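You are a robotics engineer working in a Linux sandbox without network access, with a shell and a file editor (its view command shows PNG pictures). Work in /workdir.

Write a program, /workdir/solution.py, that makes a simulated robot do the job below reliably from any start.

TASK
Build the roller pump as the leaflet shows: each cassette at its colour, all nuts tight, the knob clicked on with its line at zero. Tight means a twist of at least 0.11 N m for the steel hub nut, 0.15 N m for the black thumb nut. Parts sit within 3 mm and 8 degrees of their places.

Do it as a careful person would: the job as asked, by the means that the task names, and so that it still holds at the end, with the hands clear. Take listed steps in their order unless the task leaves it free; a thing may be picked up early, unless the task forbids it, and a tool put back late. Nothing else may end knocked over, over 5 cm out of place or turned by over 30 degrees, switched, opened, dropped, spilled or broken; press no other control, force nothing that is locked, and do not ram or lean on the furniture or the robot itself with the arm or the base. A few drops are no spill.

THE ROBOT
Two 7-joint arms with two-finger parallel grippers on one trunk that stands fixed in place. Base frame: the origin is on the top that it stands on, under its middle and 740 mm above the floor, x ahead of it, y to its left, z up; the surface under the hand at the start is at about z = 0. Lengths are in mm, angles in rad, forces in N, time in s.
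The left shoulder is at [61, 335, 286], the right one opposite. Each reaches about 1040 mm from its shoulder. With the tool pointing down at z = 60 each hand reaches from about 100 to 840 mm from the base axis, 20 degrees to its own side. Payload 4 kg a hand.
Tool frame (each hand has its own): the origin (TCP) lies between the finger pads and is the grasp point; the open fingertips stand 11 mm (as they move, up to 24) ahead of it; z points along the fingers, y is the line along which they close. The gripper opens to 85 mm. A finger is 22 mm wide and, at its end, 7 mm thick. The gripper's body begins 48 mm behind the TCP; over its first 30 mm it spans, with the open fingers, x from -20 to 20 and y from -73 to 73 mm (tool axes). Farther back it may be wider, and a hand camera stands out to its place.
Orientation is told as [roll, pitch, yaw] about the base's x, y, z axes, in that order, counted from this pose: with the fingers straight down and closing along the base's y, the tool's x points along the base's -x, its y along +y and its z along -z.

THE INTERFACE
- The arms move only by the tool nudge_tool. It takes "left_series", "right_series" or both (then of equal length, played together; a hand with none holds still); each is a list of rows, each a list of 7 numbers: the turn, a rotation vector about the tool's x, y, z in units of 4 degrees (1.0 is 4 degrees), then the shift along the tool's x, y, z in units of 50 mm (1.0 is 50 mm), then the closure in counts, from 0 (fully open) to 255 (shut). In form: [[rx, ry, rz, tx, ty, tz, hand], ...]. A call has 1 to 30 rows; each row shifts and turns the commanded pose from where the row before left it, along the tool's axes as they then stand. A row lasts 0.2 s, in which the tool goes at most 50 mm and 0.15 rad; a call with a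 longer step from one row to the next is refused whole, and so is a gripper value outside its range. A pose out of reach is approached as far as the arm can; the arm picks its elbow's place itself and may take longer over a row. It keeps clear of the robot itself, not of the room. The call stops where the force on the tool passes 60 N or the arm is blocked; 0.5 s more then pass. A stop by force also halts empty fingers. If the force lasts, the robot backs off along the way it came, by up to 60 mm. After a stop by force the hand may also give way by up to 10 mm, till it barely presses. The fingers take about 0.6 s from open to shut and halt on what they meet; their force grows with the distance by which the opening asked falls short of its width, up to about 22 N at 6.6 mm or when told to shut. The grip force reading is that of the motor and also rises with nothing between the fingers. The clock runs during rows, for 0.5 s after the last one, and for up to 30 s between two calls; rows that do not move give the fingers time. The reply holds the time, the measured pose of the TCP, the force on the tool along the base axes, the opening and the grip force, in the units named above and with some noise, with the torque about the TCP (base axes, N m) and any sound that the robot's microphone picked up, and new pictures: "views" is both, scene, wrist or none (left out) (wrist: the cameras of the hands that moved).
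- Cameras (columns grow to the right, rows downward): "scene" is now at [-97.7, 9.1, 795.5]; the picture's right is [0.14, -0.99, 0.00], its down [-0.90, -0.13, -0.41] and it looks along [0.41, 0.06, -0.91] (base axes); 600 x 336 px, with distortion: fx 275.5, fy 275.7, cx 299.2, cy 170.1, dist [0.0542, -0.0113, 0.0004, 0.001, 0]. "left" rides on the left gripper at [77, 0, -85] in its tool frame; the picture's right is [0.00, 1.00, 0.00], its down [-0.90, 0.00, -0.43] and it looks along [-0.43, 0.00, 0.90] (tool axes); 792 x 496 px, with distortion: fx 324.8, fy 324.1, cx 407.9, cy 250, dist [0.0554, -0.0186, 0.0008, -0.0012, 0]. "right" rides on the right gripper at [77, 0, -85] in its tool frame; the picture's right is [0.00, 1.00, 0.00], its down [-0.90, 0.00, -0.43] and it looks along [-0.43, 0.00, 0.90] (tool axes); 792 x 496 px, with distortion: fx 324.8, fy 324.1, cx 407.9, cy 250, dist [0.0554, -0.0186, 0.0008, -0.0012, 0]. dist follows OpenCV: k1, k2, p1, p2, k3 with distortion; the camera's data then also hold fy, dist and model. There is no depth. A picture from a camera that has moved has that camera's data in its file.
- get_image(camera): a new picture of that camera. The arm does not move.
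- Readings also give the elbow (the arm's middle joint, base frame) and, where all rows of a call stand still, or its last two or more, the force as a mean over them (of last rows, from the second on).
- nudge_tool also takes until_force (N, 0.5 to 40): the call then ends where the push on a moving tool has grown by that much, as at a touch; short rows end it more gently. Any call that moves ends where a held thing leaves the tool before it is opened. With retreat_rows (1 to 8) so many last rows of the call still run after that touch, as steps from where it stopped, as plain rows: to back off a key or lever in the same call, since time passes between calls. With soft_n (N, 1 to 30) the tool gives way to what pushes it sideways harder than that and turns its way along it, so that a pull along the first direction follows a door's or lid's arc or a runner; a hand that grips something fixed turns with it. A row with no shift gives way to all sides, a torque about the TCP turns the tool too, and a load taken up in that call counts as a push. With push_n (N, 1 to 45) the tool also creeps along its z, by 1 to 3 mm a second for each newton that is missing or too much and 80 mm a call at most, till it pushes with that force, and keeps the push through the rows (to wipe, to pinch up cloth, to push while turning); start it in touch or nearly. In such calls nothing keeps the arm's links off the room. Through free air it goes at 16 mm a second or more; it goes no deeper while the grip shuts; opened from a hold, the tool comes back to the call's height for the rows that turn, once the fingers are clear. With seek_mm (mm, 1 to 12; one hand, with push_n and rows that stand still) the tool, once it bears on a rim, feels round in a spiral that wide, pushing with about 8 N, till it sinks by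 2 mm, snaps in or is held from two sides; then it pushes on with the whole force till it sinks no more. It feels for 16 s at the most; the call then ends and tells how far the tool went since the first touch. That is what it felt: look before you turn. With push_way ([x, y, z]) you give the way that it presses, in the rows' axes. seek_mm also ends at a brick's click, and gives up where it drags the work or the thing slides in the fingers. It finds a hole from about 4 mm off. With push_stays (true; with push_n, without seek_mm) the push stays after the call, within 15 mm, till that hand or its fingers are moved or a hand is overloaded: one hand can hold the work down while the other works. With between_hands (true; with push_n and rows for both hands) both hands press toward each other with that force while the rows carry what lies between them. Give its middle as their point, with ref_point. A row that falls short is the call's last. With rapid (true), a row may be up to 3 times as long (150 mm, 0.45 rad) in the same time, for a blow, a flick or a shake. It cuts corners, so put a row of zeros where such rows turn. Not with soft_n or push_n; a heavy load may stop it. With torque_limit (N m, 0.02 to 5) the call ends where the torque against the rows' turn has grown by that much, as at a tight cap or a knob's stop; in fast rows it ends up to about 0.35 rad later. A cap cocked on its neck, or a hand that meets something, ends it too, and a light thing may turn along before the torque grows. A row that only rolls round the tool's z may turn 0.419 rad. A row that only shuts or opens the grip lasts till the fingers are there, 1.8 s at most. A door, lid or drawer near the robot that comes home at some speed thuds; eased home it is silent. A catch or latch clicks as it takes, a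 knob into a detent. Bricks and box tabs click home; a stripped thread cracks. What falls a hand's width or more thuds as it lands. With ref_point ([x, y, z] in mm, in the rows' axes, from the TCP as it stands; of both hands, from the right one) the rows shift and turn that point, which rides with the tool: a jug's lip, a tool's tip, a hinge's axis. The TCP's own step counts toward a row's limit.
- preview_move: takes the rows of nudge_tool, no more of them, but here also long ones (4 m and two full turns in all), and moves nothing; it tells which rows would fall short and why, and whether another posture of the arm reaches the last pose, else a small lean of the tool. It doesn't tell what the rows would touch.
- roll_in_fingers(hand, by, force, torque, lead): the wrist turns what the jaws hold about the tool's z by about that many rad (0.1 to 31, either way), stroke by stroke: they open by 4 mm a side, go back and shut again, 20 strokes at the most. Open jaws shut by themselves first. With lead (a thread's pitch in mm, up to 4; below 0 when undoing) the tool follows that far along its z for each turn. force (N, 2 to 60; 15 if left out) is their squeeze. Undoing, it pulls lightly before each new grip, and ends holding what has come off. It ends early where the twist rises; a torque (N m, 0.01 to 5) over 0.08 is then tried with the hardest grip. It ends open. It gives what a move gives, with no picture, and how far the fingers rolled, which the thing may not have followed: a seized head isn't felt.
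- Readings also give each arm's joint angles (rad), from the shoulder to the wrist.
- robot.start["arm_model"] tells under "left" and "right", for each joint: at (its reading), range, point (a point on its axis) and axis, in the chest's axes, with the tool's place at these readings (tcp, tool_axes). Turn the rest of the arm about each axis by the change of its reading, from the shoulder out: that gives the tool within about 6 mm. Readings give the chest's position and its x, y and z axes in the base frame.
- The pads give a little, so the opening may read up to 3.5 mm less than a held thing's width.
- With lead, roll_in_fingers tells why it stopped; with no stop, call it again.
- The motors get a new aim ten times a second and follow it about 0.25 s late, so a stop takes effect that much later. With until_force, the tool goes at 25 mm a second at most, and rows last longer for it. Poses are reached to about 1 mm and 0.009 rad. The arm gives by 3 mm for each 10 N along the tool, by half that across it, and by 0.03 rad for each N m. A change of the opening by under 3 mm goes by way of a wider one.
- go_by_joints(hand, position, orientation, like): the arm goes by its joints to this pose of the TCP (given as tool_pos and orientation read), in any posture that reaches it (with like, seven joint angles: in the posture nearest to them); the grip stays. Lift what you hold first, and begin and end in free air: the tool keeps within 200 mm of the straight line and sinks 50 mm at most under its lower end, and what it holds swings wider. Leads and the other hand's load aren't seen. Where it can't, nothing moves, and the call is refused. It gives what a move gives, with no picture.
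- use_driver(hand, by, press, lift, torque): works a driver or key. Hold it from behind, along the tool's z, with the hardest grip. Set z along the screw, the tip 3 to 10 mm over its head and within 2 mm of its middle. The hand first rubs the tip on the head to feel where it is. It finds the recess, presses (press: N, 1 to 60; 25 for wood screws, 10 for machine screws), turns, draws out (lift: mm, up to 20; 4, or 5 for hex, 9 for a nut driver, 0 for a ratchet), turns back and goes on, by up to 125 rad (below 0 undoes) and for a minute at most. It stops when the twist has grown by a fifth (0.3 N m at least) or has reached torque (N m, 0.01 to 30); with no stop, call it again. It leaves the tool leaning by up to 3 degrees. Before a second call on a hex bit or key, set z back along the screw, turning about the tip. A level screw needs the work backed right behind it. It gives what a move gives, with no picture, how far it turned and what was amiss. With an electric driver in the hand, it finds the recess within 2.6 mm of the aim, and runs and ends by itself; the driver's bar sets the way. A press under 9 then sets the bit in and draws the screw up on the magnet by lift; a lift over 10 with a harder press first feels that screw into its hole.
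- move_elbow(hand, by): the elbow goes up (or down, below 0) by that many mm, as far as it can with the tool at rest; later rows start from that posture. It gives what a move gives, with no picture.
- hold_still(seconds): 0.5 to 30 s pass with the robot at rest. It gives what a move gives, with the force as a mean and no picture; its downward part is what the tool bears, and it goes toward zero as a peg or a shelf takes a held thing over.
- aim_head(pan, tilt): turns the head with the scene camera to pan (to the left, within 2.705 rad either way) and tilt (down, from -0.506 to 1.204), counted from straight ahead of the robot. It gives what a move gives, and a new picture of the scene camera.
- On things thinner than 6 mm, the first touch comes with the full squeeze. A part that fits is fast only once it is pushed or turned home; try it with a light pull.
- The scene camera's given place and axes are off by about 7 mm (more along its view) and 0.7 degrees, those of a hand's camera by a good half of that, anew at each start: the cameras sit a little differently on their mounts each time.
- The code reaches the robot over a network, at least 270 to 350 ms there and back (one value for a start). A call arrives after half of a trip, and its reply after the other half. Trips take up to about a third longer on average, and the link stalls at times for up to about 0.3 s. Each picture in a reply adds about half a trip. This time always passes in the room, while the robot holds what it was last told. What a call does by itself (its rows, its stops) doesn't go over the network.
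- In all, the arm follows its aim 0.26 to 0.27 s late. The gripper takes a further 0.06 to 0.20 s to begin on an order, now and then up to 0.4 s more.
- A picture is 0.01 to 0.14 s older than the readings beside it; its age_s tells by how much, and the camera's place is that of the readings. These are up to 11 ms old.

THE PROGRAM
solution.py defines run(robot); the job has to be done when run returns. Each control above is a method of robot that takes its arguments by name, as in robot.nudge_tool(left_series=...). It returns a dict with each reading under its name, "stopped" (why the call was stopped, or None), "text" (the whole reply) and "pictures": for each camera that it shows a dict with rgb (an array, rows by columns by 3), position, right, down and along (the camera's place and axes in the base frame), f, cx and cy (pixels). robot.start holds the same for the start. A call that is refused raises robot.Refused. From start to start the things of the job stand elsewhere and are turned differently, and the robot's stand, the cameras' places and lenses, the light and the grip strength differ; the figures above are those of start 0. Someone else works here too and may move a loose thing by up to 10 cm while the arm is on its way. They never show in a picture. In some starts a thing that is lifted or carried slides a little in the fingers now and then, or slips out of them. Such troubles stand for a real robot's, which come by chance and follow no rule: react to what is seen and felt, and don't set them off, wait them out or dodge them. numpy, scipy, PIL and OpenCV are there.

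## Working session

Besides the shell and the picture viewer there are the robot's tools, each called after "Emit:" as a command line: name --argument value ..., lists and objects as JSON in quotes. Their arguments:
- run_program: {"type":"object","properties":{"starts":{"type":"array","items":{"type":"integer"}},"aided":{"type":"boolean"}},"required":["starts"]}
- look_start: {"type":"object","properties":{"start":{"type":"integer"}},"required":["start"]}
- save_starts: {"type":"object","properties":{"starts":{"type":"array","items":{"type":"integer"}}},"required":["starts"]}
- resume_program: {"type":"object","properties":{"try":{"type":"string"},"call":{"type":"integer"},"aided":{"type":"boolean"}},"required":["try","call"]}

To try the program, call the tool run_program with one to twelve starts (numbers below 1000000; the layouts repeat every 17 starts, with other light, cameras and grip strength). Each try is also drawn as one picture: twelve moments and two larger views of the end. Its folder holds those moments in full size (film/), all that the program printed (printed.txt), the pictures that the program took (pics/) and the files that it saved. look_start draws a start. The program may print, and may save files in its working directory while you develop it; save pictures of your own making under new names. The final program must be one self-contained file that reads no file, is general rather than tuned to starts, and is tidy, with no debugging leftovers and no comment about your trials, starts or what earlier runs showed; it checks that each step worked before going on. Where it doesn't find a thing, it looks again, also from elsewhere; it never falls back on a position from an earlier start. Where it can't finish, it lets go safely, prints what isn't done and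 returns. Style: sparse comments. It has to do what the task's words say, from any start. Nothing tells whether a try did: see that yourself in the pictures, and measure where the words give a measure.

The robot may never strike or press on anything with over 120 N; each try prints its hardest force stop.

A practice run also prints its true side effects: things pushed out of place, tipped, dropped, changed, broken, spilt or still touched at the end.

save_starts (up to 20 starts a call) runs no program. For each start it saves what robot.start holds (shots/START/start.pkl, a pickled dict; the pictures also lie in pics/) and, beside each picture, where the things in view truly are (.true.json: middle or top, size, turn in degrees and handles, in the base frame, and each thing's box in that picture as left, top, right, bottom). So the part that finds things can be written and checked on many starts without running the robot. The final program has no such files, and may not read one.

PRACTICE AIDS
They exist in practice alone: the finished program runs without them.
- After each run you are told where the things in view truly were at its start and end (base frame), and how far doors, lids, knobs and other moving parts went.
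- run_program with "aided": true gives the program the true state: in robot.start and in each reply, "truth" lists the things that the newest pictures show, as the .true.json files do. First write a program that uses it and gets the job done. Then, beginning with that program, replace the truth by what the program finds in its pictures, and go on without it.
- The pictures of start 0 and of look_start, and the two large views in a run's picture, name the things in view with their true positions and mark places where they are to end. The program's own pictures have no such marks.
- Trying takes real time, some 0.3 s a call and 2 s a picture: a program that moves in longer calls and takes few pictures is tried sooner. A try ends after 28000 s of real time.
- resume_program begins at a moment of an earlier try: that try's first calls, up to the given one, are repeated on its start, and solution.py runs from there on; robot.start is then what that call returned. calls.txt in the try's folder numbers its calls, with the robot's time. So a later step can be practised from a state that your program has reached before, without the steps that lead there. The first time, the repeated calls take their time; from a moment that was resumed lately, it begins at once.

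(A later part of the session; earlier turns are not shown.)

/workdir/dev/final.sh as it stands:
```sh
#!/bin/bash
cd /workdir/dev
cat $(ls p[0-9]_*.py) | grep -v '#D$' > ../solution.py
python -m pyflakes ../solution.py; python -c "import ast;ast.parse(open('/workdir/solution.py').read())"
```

```bash
cd /workdir/dev; cat p4_search.py
```

```text
# ---------------------------------------------------------------- finding things

def fit_level(views, outline, pose, screens=(), spread=3.0, reaches=(5, 3, 2, 1.5), loose=0.001):
    """Shifts and turns a pose until the outline lies on the edges; also gives the share that does.

    Its height and tilt change only as far as loose allows.
    """
    def moved(x):
        return Pose(pose.pos + x[:3], turn(x[3:]) @ pose.axes)

    def unscreened(eye):
        edges = outline(eye)
        return edges[~hidden(pose.out(eye), pose.out(edges[:, :3]), screens)]

    x, share = fit_outline(views, unscreened, lambda x, view: view.eye.inverse() * moved(x), np.zeros(6),
                           [spread, spread, loose, loose / 40, loose / 40, spread / 30], reaches)
    return moved(x), share


class Load:
    """A part between the fingers, and its pose in the tool frame."""

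    def __init__(self, part, view):
        self.kind, self.width = part.kind, view.width
        self.pad = np.array([0, 0, tip_reach(view.width) - 7])
        self.pose = self.fit(view, view.tool.inverse() * part.pose, [1.5, 1.5, 0.1, 0.002, 0.05])[0]
        self.shown, share = self.refit(view, self.pose)
        dbg('held', self.pose.pos, self.shown.pos - self.pose.pos, np.degrees(turn_of(self.shown.axes @ self.pose.axes.T)), share)  #D
        if share > 0.7 and self.apart(self.shown, self.pose) > 2:
            self.pose = self.shown

    def shifted(self, pose, x):
        """After shifts, a swing between the pads and a turn about the part's own axis."""
        swing = turn([0, x[3], 0])
        return Pose(self.pad + x[:3] + swing @ (pose.pos - self.pad), swing @ pose.axes @ about_z(x[4]))

    def fit(self, view, pose, spread, first=None):
        outline = held_roller_outline if self.kind is ROLLER else self.kind.outline
        x, share = fit_outline([view], outline, lambda x, _: view.camera.mount.inverse() * self.shifted(pose, x),
                               np.zeros(5), spread, (5, 3, 2, 1.5, 1.5), first)
        return self.shifted(pose, x), share

    def refit(self, view, pose):
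        spread = [0.5, 0.5, 3, 0.1, 0.05]
        best = self.fit(view, pose, spread)
        for first in np.vstack([sign * np.diag([0, 0, 3, 0.1, 0.2])[2:] for sign in (1, -1, 2, -2)]):
            if best[1] < 0.9:
                other = self.fit(view, pose, spread, first)
                best = other if other[1] > best[1] + 0.08 else best
        return best

    def apart(self, one, two):
        """How far two poses differ, in units of what matters."""
        angle = norm(turn_of(one.axes @ two.axes.T))
        return max(norm(one.pos - two.pos) / 0.75, angle / max(0.03, 0.4 / self.kind.radius))

    def follow(self, view):
        """Takes account of a slide in the fingers; gives 'steady', 'slid' or 'unclear'."""
        now, share = self.refit(view, self.shown)
        dbg('in hand', now.pos - self.shown.pos, np.degrees(turn_of(now.axes @ self.shown.axes.T)), share)  #D
        if share < 0.45:
            return 'unclear'
        if self.apart(now, self.shown) < 1:
            return 'steady'
        self.pose, self.shown = now * self.shown.inverse() * self.pose, now
        return 'slid'


def level_grid(middle, half, cell):
    xs, ys = (m + cell * np.arange(-np.ceil(h / cell), np.ceil(h / cell) + 1) for m, h in zip(middle, half))
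    return np.stack(np.meshgrid(xs, ys, [0.0], indexing='ij'), -1)[:, :, 0]


class Chart:
    """The table as a grid, and how well each view sees its cells."""

    def __init__(self, views, screens, corners, cell=2.5):
        self.views, self.screens, self.cell = views, screens, cell
        self.grid = level_grid(np.mean(corners, 0), np.ptp(corners, axis=0) / 2, cell)
        coarse = self.grid[::2, ::2] + 10 * UP
        self.weights = []
        for view in views:
            away = np.linalg.norm(coarse - view.eye.pos, axis=-1)
            shown = view.shows(coarse, screens) & (away < 720)
            weight = (shown * np.minimum(1, (380 / away) ** 3)).astype(np.float32)
            self.weights.append(cv2.resize(weight, self.grid.shape[1::-1]))
        self.seen = sum(self.weights, np.zeros(self.grid.shape[:2], np.float32))

    def tints(self, z):
        for view, weight in zip(self.views, self.weights):
            if weight.any():
                yield view.sample(view.project(self.grid + z * UP), view.tint), weight

    def bare(self):
        """How much each cell looks like bare table in the view that shows it so most."""
        bare = 0 * self.seen
        for tint, weight in self.tints(0):
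            table = likeness(tint, 0, [0.5, 0.04, 0.04]).astype(np.float32)
            bare = np.maximum(bare, cv2.blur(table, (3, 3)) * (weight > 0.1))
        return bare

    def spots(self, kind):
        """The places that have most of a part's colour, the best first."""
        like = 0 * self.seen
        for tint, weight in self.tints(kind.face_z + kind.rest):
            like += weight * kind.coloured(tint) / (self.seen + 0.03)
        radius, score = kind.face_radius, 0 * self.seen
        half = 1.5 * radius + 9 + kind.face_length
        for yaw in np.arange(0, np.pi, 0.15) if kind.face_length else [0]:
            x, y, _ = np.moveaxis(level_grid((0, 0), (half, half), self.cell) @ about_z(yaw), -1, 0)
            away = np.hypot(np.maximum(np.abs(x) - kind.face_length, 0), y)
            face, around = away <= radius, (away > radius + 3) & (away <= 1.5 * radius + 9)
            score = np.maximum(score, cv2.filter2D(like, -1, face / face.sum() - 0.8 * around / around.sum()))
        while score.max() > 0.08:
            spot = self.grid[np.unravel_index(score.argmax(), score.shape)]
            yield spot
            score[np.linalg.norm(self.grid - spot, axis=-1) < 1.2 * radius + 5] = 0

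    def best_views(self, kind, spot):
        worth = [view.shows(spot + kind.top, self.screens).mean() ** 2 / norm(view.eye.pos - spot)
                 for view in self.views]
        return [self.views[i] for i in np.argsort(worth)[::-1][:3] if worth[i] > 0.4 * max(worth)]


def match(views, outline, poses, screens=(), shifts=np.zeros((1, 3))):
    """How well an outline lies on edges at the best of these poses and shifts, and that pose."""
    best = -1.0, None
    for pose in poses:
        total, count = np.zeros(len(shifts)), 8
        for view in views:
            edges = outline(pose.into(view.eye.pos))[::2]
            edges = edges[view.shows(pose.out(edges[:, :3]), screens)]
            if len(edges):
                uv, normal = edge_pixels(view, view.eye.inverse() * pose, edges)
                middle = pose.out(edges[:, :3].mean(0))
                ridges = view.sample(uv + (view.project(middle + shifts) - view.project(middle))[:, None], view.ridges)
                nx, ny = normal.T
                total += ridges[..., 0] @ (nx * nx - ny * ny) + ridges[..., 1] @ (2 * nx * ny)
                count += len(edges)
        if total.max() / count > best[0]:
            best = total.max() / count, Pose(pose.pos + shifts[total.argmax()], pose.axes)
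    return best


def in_the_way(screens, views, spot, reach):
    return [box for box in screens if any(hidden(v.eye.pos, spot + CORNERS * reach, [box]).any() for v in views)]


def pixel_size(views, spot):
    return min(norm(view.eye.pos - spot) for view in views) / views[0].lens[0, 0]


def colour_match(views, shape, pose, screens):
    face = pose.out(shape.face)
    tints = [view.sample(view.project(face), view.tint)[view.shows(face, screens)] for view in views]
    return max((shape.upright.coloured(np.median(tint, 0)) for tint in tints if len(tint) > 4), default=0.0)


def locate(views, shape, guess, screens, reach):
    """A part's pose near a guess, how well its edges match, and how well its colour does."""
    screens, pixel = in_the_way(screens, views, guess.pos, shape.radius + reach), pixel_size(views, guess.pos)
    turns = wrap(np.arange(0, shape.period or 0.01, np.radians(7.5 if pixel > 1 else 5)), shape.period or TAU)
    poses = [Pose(guess.pos, about_z(t) @ guess.axes) for t in turns if shape is shape.upright or abs(t) < 0.3]
    shifts = level_grid((0, 0), (reach, reach), 1.3 * pixel).reshape(-1, 3)
    pose = match(views, shape.outline, poses, screens, shifts)[1]
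    pose = fit_level(views, shape.outline, pose, screens, reaches=(3, 2, 1.5))[0]
    return pose, match(views, shape.outline, [pose], screens)[0], colour_match(views, shape, pose, screens)


def search(chart, kind, count):
    """Poses of the upright parts of a kind that show at the best spots of their colour."""
    for spot in islice(chart.spots(kind), count):
        guess = Pose(spot + kind.rest * UP)
        views = chart.best_views(kind, guess.pos)
        if views:
            pose, edges, colour = locate(views, kind, guess, chart.screens, 0.6 * kind.face_radius)
            if edges > kind.sure and colour > 0.3:
                yield pose


def fit_leaning(views, kind, pose, screens):
    """Poses of a sheet that lies on the table, on its rest, or aslant between the two."""
    slants = [kind.landing(0.3, about_z(angle)[0]) for angle in AROUND[::3]]
    for start in [Pose([0, 0, 0]), Pose(kind.rest * UP), *slants]:
        found = fit_level(views, kind.solid, pose * start, screens, 8, (14, 10, 7, 5, 3, 2, 1.5), 6)[0]
        if found.axes[2, 2] > 0.997:
            on_rest = found.pos[2] - pose.pos[2] > kind.rest / 2
            found = Pose.level(*found.pos[:2], pose.pos[2] + kind.rest * on_rest, found.yaw)
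        yield found


def identify(views, kind, spot, screens, reach):
    """The part, upright or tipped over, that fits best near a spot, and how well its edges and its colour match.

    Edges with bare table all round them count for more.
    """
    screens, pixel = in_the_way(screens, views, spot, kind.radius + reach), pixel_size(views, spot)
    shifts = level_grid((0, 0), (reach, reach), 1.3 * pixel).reshape(-1, 3)
    step = np.clip(2.5 * pixel / kind.radius, 0.07, 0.26)
    parts = []
    for lie in kind.lies:
        poses = [Pose.level(*spot, yaw).raised(kind.rest / 2) for yaw in np.arange(0, lie.period or 0.01, step)]
        pose = match(views, lie.solid, poses, screens, shifts)[1].raised(-kind.rest / 2)
        fits = (fit_leaning(views, kind, pose, screens) if kind.rest
                else fit_level(views, lie.solid, pose, screens, reaches=(3, 2, 1.5))[:1])
        parts += [Part(lie, fit) for fit in fits]
    scores = np.array([match(views, part.kind.solid, [part.pose], screens)[0] for part in parts])
    sizes = [sum(len(part.kind.solid(part.pose.into(view.eye.pos))) for view in views) for part in parts]
    best = np.argmax((scores - min(0.25, 0.6 * scores.max())) * sizes)
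    part = parts[best]
    ring = part.pose.out(circle(0, 0, 0, part.kind.radius + 16, gap=6)[:, :3])
    alone = max(likeness(view.sample(view.project(ring), view.tint), 0, [0.5, 0.04, 0.04]).mean() for view in views)
    return part, scores[best] + 0.1 * alone ** 4, colour_match(views, part.kind, part.pose, screens)


def deck_marks(view, kind):
    """Middles of the patches of a cassette's colour that have the size of the drive's marks."""
    mask = (likeness(view.tint, kind.colour, 1.5 * np.array(kind.spread)) * view.clear > 0.25).astype(np.uint8)
    found = []
    for contour in cv2.findContours(mask, cv2.RETR_EXTERNAL, cv2.CHAIN_APPROX_NONE)[0]:
        middle, sides, _ = cv2.minAreaRect(view.on_level(contour, DECK)[:, :2].astype(np.float32))
        if 3 < min(sides) < 12 and 14 < max(sides) < 27:
            found.append(middle)
    return np.reshape(found, (-1, 2))


def find_drive(views):
    """The drive's rough pose from three or four of its marks in one view, or None."""
    best = 2.4, None
    for view in views:
        blue, orange = deck_marks(view, BLUE), deck_marks(view, ORANGE)
        for b, o, x in ((b, o, x) for b in blue for o in orange for x, _ in MARKS[::2]):
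            pose = Pose.level(*(b + o) / 2, DECK, np.arctan2(o[0] - b[0], b[1] - o[1])) * Pose([-x, 0, 0])
            misses = [np.linalg.norm((blue if m[1] > 0 else orange) - pose.out([*m, 0])[:2], axis=1).min()
                      for m in MARKS]
            score = np.exp(-(np.array(misses) / 7) ** 2).sum()
            best = max(best, (score, pose), key=lambda option: option[0])
    return best[1]


def find_table(views, screens):
    """Two opposite corners of the table top, as far as it shows."""
    chart = Chart(views, screens, [(-100, -1000), (1000, 1000)], 5)
    score = (chart.bare() - 0.6) * (chart.seen > 0.1) - 0.02

    def span(sums):
        totals = np.r_[0, np.cumsum(sums)]
        end = np.argmax(totals - np.minimum.accumulate(totals))
        return slice(np.argmin(totals[:end + 1]), end + 1)

    ys = slice(None)
    for _ in range(2):
        xs = span(np.maximum(score[:, ys], -0.3).sum(1))
        ys = span(score[xs].sum(0))
    return chart.grid[xs, ys][[0, -1], [0, -1], :2]


def find_leaflet(chart):
    """The leaflet's pose from the patch of table that its foot takes, or None."""
    free = ((chart.bare() - 0.45) * (chart.seen > 0.1)).astype(np.float32)[::2, ::2]
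    cells = level_grid((0, 0), (270, 270), 2 * chart.cell)
    best = 0.3, None
    for yaw in np.radians(np.arange(-60, 61, 1.5)):
        x, y, _ = np.moveaxis(np.abs(cells @ about_z(yaw) - [30, 0, 0]), -1, 0)
        ahead = (cells @ about_z(yaw))[..., 0] < 30
        inside, around = (x < 30) & (y < 210), (x < np.where(ahead, 55, 30)) & (y < 250)
        ends = around & (y >= 210)
        front = around & ~inside & ~ends
        kernel = 0.6 * front / front.sum() + 0.4 * ends / ends.sum() - inside / inside.sum()
        score = cv2.filter2D(free, -1, kernel.astype(np.float32), borderType=cv2.BORDER_CONSTANT)
        i, j = np.unravel_index(score.argmax(), score.shape)
        best = max(best, (score[i, j], Pose(chart.grid[2 * i, 2 * j], about_z(yaw))), key=lambda option: option[0])
    dbg('leaflet score', best[0])  #D
    return best[1]
```

```bash
cd /workdir/dev; cat p5_plan.py
```

```text
# ---------------------------------------------------------------- planning

HOVER = 105.0
SPREAD = 13.0
RELEASE = 6.0
LEANS = np.radians([0, 12, -12, 24, -24, 36, -36, 48, -48])


class Grasp:
    """A way for a hand to take a part; tool is given in the part's frame."""

    def __init__(self, worth, arm, part, width, tool, landing=None):
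        self.worth, self.arm, self.part, self.width, self.tool, self.landing = worth, arm, part, width, tool, landing

    @property
    def goal(self):
        return self.part.pose * self.tool


def best_first(grasps):
    return sorted(grasps, key=lambda grasp: -grasp.worth)


def up_to(bound, values):
    """The values as far as the first that reaches the bound."""
    taken = []
    for value in values:
        taken.append(value)
        if value >= bound:
            break
    return taken


class Bench:
    """What is where, and which poses and ways are free."""

    def __init__(self, arms):
        self.arms = arms
        self.steps = leaflet_steps()
        self.seats = sum(self.steps, [])
        self.loose, self.failed, self.used = [], [], []
        self.table = self.drive = self.leaflet = self.rest = None
        self.walls = NOTHING
        self.rotor_turn = 0.0

    def other(self, arm):
        return self.arms[arm.side > 0]

    def place_of(self, seat):
        turned = self.rotor_turn if seat.kind in (ROTOR, ROLLER, PLATE) else 0.0
        return self.drive * Pose.level(0, 0, 0, turned) * seat.pose

    def open_seats(self, kind):
        return [seat for seat in self.seats if seat.kind is kind and not seat.filled]

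    def mounted(self):
        return [Part(seat.kind, self.place_of(seat)) for seat in self.seats if seat.filled]

    # What is where

    def missing(self):
        """The kinds of which a part is neither on the drive nor known to lie somewhere."""
        return [kind for kind in KINDS if len(self.open_seats(kind)) > sum(p.kind.upright is kind for p in self.loose)]

    def vacant(self, spot):
        points = np.vstack([*(part.points for part in self.loose), *(self.place_of(seat).pos for seat in self.seats)])
        return np.linalg.norm(points[:, :2] - spot[:2], axis=1).min() > 6

    def on_table(self, spot):
        return (np.all(np.abs(spot[:2] - self.table.mean(0)) < np.ptp(self.table, axis=0) / 2 - 32)
                and all(norm((spot - base)[:2]) > 61 for base in [0 * UP, *(arm.shoulder for arm in self.arms)]))

    def add(self, part):
        """Takes note of a part; if all of its kind were accounted for, the nearest is the one that has moved."""
        if part.kind.upright not in self.missing():
            self.loose.remove(min((p for p in self.loose if p.kind.upright is part.kind.upright),
                                  key=lambda p: norm(p.pose.pos - part.pose.pos)))
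        self.loose.append(part)
        if part.kind is GUARD and abs(part.pose.pos[2] - GUARD.rest) < 0.1:
            if not self.rest or norm(part.pose.pos - self.rest.pos) > 35:
                self.rest = part.pose.raised(-GUARD.rest)

    def beside(self, part):
        """The loose parts that lie close to this one."""
        near = cKDTree(part.points[:, :2])
        return [other for other in self.loose if other is not part and near.query(other.points[:, :2])[0].min() < 40]

    def chart(self, views):
        return Chart(views, self.screens(), self.table)

    def take_stock(self, views):
        """Adds the upright parts that the views show."""
        chart = self.chart(views)
        for kind in self.missing():
            for pose in search(chart, kind, 14):
                if self.vacant(pose.pos):
                    self.add(Part(kind, pose))
                if kind not in self.missing():
                    break

    def ledges(self):
        """Spots all over the deck and over the broad faces of what is mounted."""
        bodies = [(part.pose, part.kind.body) for part in self.mounted() if part.kind.radius > 20]
        for pose, body in [(self.drive, DRIVE_BODY), *bodies]:
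            levels, counts = np.unique(-body[:, 2], return_counts=True)
            for x, y in 26 * np.unique(np.round(0.9 * body[:, :2] / 26), axis=0):
                yield pose.out([x, y, -levels[counts.argmax()]])

    def suspects(self, views, on_drive=False):
        """Missing parts that the views may show, as (match, part), the likeliest first."""
        chart, found = self.chart(views), []
        for kind in self.missing():
            spots = (spot for spot in chart.spots(kind) if self.on_table(spot) and self.vacant(spot))
            for spot in self.ledges() if on_drive else islice(spots, 5):
                near = chart.best_views(kind, spot)
                if near:
                    reach = 13 if on_drive else 0.5 * kind.face_radius + 5
                    part, edges, colour = identify(near, kind, spot, chart.screens, reach)
                    if self.vacant(part.pose.pos):
                        found.append((edges * min(1, 0.5 + 5 * colour), part))
        return sorted(found, key=lambda suspect: -suspect[0])

    def obstacles(self, arm, without=None):
        """Points on everything that this arm must keep off, but for one part."""
        points = [TRUNK_BODY, self.walls, arm.column, self.other(arm).column, self.other(arm).parked_links()]
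        fixed = [(self.drive, DRIVE_BODY), (self.rest, REST_BODY),
                 (self.leaflet, LEAFLET_BODY) if self.leaflet else (Pose([0, 0, 0]), UNSEEN_BODY)]
        points += [pose.out(body) for pose, body in fixed if pose]
        return np.vstack(points + [part.points for part in self.loose + self.mounted() if part is not without])

    def screens(self):
        """Boxes round the big things that can hide a part."""
        boxes = [(Pose([0, 0, 22]), [50, 50, 24]), (Pose([-10, 0, 105]), [92, 26, 20]),
                 (Pose([-35, 0, 370]), [40, 24, 330])]
        boxes += [(Pose.level(*arm.shoulder[:2], 170, yaw), [47, 28, 175])
                  for arm in self.arms for yaw in (0, TAU / 6, TAU / 3)]
        if self.drive:
            boxes.append((self.drive * Pose([-17, 0, -30]), [76, 81, 31]))
        if self.leaflet:
            boxes += [(self.leaflet * Pose([80, 0, 131], turn([0, np.pi / 6, 0])), [6, 213, 158]),
                      (self.leaflet * Pose([98, 0, 10]), [100, 213, 14])]
        return boxes

    def mounted_screens(self):
        boxes = [(part.pose, part.kind.body[np.abs(part.kind.body[:, 1]) <= 28])
                 for part in self.mounted() if part.kind is not GUARD]
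        return [(pose * Pose((body.min(0) + body.max(0)) / 2), np.ptp(body, axis=0) / 2) for pose, body in boxes]

    # Where a hand can go

    def blind(self, arm, part, tool):
        """The share of the part's top that the camera cannot see from this pose."""
        eye = (tool * arm.camera.mount).pos
        return hidden(eye, part.pose.out(part.kind.top), self.screens()).mean()

    def viewpoints(self, part, first):
        """Poses for a near look at a part, each from another side, as (arm, pose)."""
        found = []
        for arm in self.arms:
            points = self.obstacles(arm)
            for yaw, lean, back in product(AROUND[::2], (0, 0.35, -0.35, 0.7), (95, 190)):
                tool = Pose(part.pose.pos, attitude(yaw) @ turn([0, lean, 0])).backed(back + part.kind.height)
                roll = abs(arm.twist(tool) - np.pi)
                if arm.spare_reach(tool) > 10 and roll < 2.4 and clearance(tool, 85, points) > 25:
                    cost = (30 * self.blind(arm, part, tool) + 6 * abs(lean) + back / 25 + 0.7 * roll
                            + 4 * (arm is not first) + 5 * (arm.bends(tool)[0] < 0.03))
                    found.append((cost, arm, tool))
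        sides = []
        for _, arm, tool in sorted(found, key=lambda option: option[0]):
            side = (tool * arm.camera.mount).pos - part.pose.pos
            if all(side @ other < 0.87 * norm(side) for other in sides):
                sides.append(side / norm(side))
                yield arm, tool

    def room(self, arm, tool, width, spread, points):
        """How well the hand fits at a pose and on its way there; below 0 it does not."""
        roll, hover = abs(arm.twist(tool) - np.pi), tool.backed(HOVER)
        margins = [min(map(arm.spare_reach, (tool, hover, hover.lifted(195)))) / 2, (np.pi - 0.5 - roll) * 25]
        points = points[np.linalg.norm(points[:, :2] - tool.pos[:2], axis=1) < 420]
        for back, opening in ((0, width + spread), (0, width), (45, width + spread), (HOVER, width + spread)):
            if min(margins) < 0:
                break
            margins.append(clearance(tool.backed(back), opening, points) - 2)
        return min(*margins, 15) - 0.2 * roll * (min(margins) > 1)

    def feasible(self, part, ways):
        """Those of the ways (worth, width, tool, landing) that a hand has room for, as grasps."""
        grasps = []
        for arm in self.arms:
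            points = self.obstacles(arm, part)
            for worth, width, tool, landing in ways:
                goal = part.pose * tool
                room = self.room(arm, goal, width, SPREAD, points)
                failures = sum(norm(goal.pos - bad.pos) < 8 and norm(goal.axes - bad.axes) < 0.45
                               for bad in self.failed)
                if room >= 0 and failures < 2:
                    blind = sum(self.blind(arm, part, goal.backed(back)) for back in (20, HOVER))
                    worth += min(room, 10) + 0.1 * room - 4 * blind - 8 * failures - norm(goal.pos - arm.shoulder) / 150
                    grasps.append(Grasp(worth, arm, part, width, tool, landing))
        return best_first(grasps)

    def seating(self, arm, seat, width, tool):
        """The room at a seat, and the part's pose there that gives the most."""
        points, place = self.obstacles(arm), self.place_of(seat)
        turns = np.arange(0, TAU - 0.01, seat.kind.period or TAU / 24)
        if not seat.kind.period:
            turns = turns - yaw_and_lean(tool.axes)[0]
        rooms = [self.room(arm, place * Pose.level(0, 0, 0, t) * tool, width, RELEASE, points) for t in turns]
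        return max(rooms), place * Pose.level(0, 0, 0, turns[np.argmax(rooms)])

    def mountings(self, part):
        """Grasps with which an upright part can also be put on its seat."""
        kind, seat = part.kind, self.open_seats(part.kind)[0]
        ways = [(-3 * rank, grip.width, grip.tool(turned), None)
                for rank, grip in enumerate(kind.grips[:2 if kind is GUARD else 1]) for turned in grip.turns]
        grasps, rooms = [], {}
        for grasp in self.feasible(part, ways):
            key = grasp.arm, round(yaw_and_lean(grasp.tool.axes)[0] % kind.period, 2) if kind.period else 0
            if key not in rooms:
                rooms[key] = self.seating(grasp.arm, seat, grasp.width, grasp.tool)[0]
            if rooms[key] >= 0:
                grasp.worth += min(rooms[key], 6)
                grasps.append(grasp)
        return best_first(grasps)

    def rightings(self, part):
        """Grasps with which a part that has tipped over, or a sheet that lies aslant, can be set down better."""
        lie, roll = part.kind, np.arcsin(part.pose.axes[2, 1])
        if lie not in KINDS:
            ways = [(worth, lie.width, Pose.level(0, 0, 0, yaw) * tool, lie.landing(by, -about_z(yaw)[:, 1]))
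                    for yaw in lie.yaws[::2] for worth, tool, by in lie.righting_grasps]
            return self.feasible(part, ways)
        if abs(roll) < 0.05:
            return []
        low_edge = Pose([0, -np.sign(roll) * lie.waist[0] / 2, 0])
        steeper = low_edge * Pose([0, 0, 0], turn([-0.7 * roll, 0, 0])) * low_edge.inverse()
        ways = [(-abs(grip.x) / 20, grip.width, steeper * grip.tool(turned).raised(1.5), lie.landing(roll, (1, 0, 0)))
                for grip in lie.grips[1:] for turned in grip.turns]
        return self.feasible(part, ways)

    def movings(self, part):
        """Any grasps, also with a leaning hand, with which a part can be taken elsewhere."""
        return self.feasible(part, [(-6 * abs(lean) - 3 * bool(rank), grip.width, grip.tool(turned + yaw, lean), None)
                                    for rank, grip in enumerate(part.kind.grips)
                                    for yaw, turned, lean in product(part.kind.yaws[:12:2], grip.turns, LEANS)])

    def supposing(self, part, pose, grasps):
        """What grasps a part would allow if it lay in another pose."""
        part.pose, pose = pose, part.pose
        found, part.pose = grasps(part), pose
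        return found

    def slidings(self, part):
        """Ways to slide a hemmed-in part with shut fingers to where it can be gripped, as (arm, pose, shift)."""
        top = np.array([*part.pose.out(part.kind.middle)[:2], part.points[:, 2].max()])
        points = {arm: self.obstacles(arm, part) for arm in self.arms}
        near = cKDTree(points[self.arms[0]])

        def gaps(shift):
            return near.query(part.points + shift)[0]

        shifts = [length * about_z(angle)[0] for length in (50, 100, 150, 200) for angle in steps(0, TAU, 0.1)]
        shifts = [shift for shift in shifts if self.on_table(top + shift) and all(
            np.mean(gaps(t * shift) < 5) < np.mean(gaps(0) < 5) + 0.03 for t in steps(0, 1, 10 / norm(shift)))]
        for shift in sorted(shifts, key=lambda shift: norm(shift) / 15 - np.minimum(gaps(shift), 30).mean())[:40:2]:
            if self.supposing(part, Pose(part.pose.pos + shift, part.pose.axes), self.movings):
                for lean, arm, yaw in product(LEANS[:5], self.arms, AROUND[::2]):
                    tool = Pose(top, attitude(yaw) @ turn([0, lean, 0])).backed(tip_reach(0))
                    way = (Pose(tool.pos + t * shift, tool.axes) for t in steps(0, 1, 0.25))
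                    if all(self.room(arm, pose, 0, 0, points[arm]) > 2 for pose in way):
                        yield arm, tool, shift

    def free_places(self, grasp):
        """Poses in which a part held so can be set down, the nearest first."""
        part, landing = grasp.part, grasp.landing or Pose([0, 0, 0])
        tips = (landing * grasp.tool).out([[x, 0, tip_reach(grasp.width)] for x in (-11, 11)])
        landing = landing.raised(max(0.0, 1.3 - tips[:, 2].min()))
        points = self.obstacles(grasp.arm, part)
        low = points[points[:, 2] < 200, :2]
        spots = level_grid(self.table.mean(0), np.ptp(self.table, axis=0) / 2 - 200, 25)[..., :2].reshape(-1, 2)
        for spot in sorted(spots, key=lambda s: norm(s - part.pose.pos[:2])):
            if (275 < min(norm(spot - arm.shoulder[:2]) for arm in self.arms) < 600
                    and all(norm(spot - old) > 70 for kind, old in self.used if kind is part.kind)
                    and np.linalg.norm(low - spot, axis=1).min() > part.kind.radius + 45):
                for turned in np.radians([0, 30, -30, 60, -60, 90, -90, 135, -135, 180]):
                    pose = Pose.level(*spot, 0, part.pose.yaw + turned) * landing
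                    if self.room(grasp.arm, pose * grasp.tool, grasp.width, SPREAD, points) > 7:
                        yield pose

    def handy_places(self, grasp):
        """Free places from which the part could be mounted or turned over, the nearest first."""
        part, pose = grasp.part, grasp.part.pose
        onward = self.mountings if part.kind in KINDS else self.rightings
        for place in islice(self.free_places(grasp), 0, 90, 3):
            if (norm(place.pos - pose.pos) + 100 * norm(place.axes - pose.axes) > 20
                    and self.supposing(part, Pose.level(*place.pos[:2], 0, place.yaw), onward)):
                yield place

    def route(self, arm, goal, without=None):
        """The stops of the easiest way to goal, and its risk: under 1 it is good, over 2 it is not free."""
        points, start = self.obstacles(arm, without), arm.pose
        room, load = cKDTree(points), arm.load.kind.radius if arm.load else 0.0
        if clearance(goal, 0, points) < 1:
            return [goal], np.inf
        need = min(22, *(clearance(pose, arm.width, points, load) - 3 for pose in (start, goal)))
        ways = [[goal]] + [[start.lifted(z), goal.lifted(z), goal] for z in (195, 260, 350)]
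        for z, azimuth, radius in product((195, 350), range(-100, 101, 25), (270, 350, 430)):
            via = arm.at(azimuth, radius, z, np.degrees(arm.twist(start) + arm.twist(goal)) / 2)
            ways.append([start.lifted(z), via, goal.lifted(z), goal])
        given, best, weighed = arm.linkage.strain(arm.joints, room), ([goal], np.inf), 0
        for way in sorted(ways, key=lambda w: sum(norm(a.pos - b.pos) for a, b in zip([start] + w, w))):
            way = [b for a, b in zip([start] + way, way) if norm(a.pos - b.pos) > 1 or b is goal]
            poses, bound = arm.track(way, step=30), min(best[1], 2)
            hand = up_to(bound, (max(0, 2 * (need - clearance(pose, arm.width, points, load)) / max(1, need - 4),
                                     -(arm.spare_reach(pose) + 6) / 9) for pose in poses))
            if hand[-1] >= bound:
                continue
            strains = (arm.linkage.strain(joints, room) for joints, _ in arm.linkage.foresee(arm.joints, poses))
            links = up_to(bound, (strain * (strain > given + 0.1) for strain in strains))
            weighed += 1
            if links[-1] < bound:
                best = way, max(hand + links)
            if best[1] < min(1, max(hand[-1], links[-1]) + 0.03) and best[0] is way or best[1] < 2 and weighed > 7:
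                break
        return best

    def can_carry(self, grasp, place):
        """Whether the arm has good ways to a part, from there to a place, and home again."""
        goal, room = place * grasp.tool, cKDTree(self.obstacles(grasp.arm, grasp.part))
        legs = [(None, grasp.goal.backed(HOVER), grasp.goal, grasp.goal.raised(12).backed(HOVER - 12)),
                (grasp.part, goal.raised(90), goal, goal.backed(45).raised(60)), (None, grasp.arm.parking)]
        for roughly in (True, False):
            arm = copy(grasp.arm)
            arm.width = grasp.width + SPREAD
            for load, first, *onward in legs[bool(arm.load):]:
                arm.load = load
                way, risk = ([first], 0) if roughly else self.route(arm, first, load)
                arm.suppose(way)
                if risk >= 1 or any(arm.linkage.strain(joints, room) >= 1 for joints in arm.suppose(onward)):
                    return False
        return True
```

```bash
cd /workdir/dev; rm -rf old22; mkdir old22; cp p*.py old22/; ./final.sh; wc -l ../solution.py; grep -n -i "dbg\|truth\|checkpoint\|report(\|open(\|pickle\|#D" ../solution.py; awk 'length>120' ../solution.py | wc -l; md5sum ../solution.py
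```

```text
2070 ../solution.py
1597:    def lower_and_open(self, arm):
0
c1581937d23e774c8b737dc62f3b1324  ../solution.py
python3.13: No module named pyflakes
```

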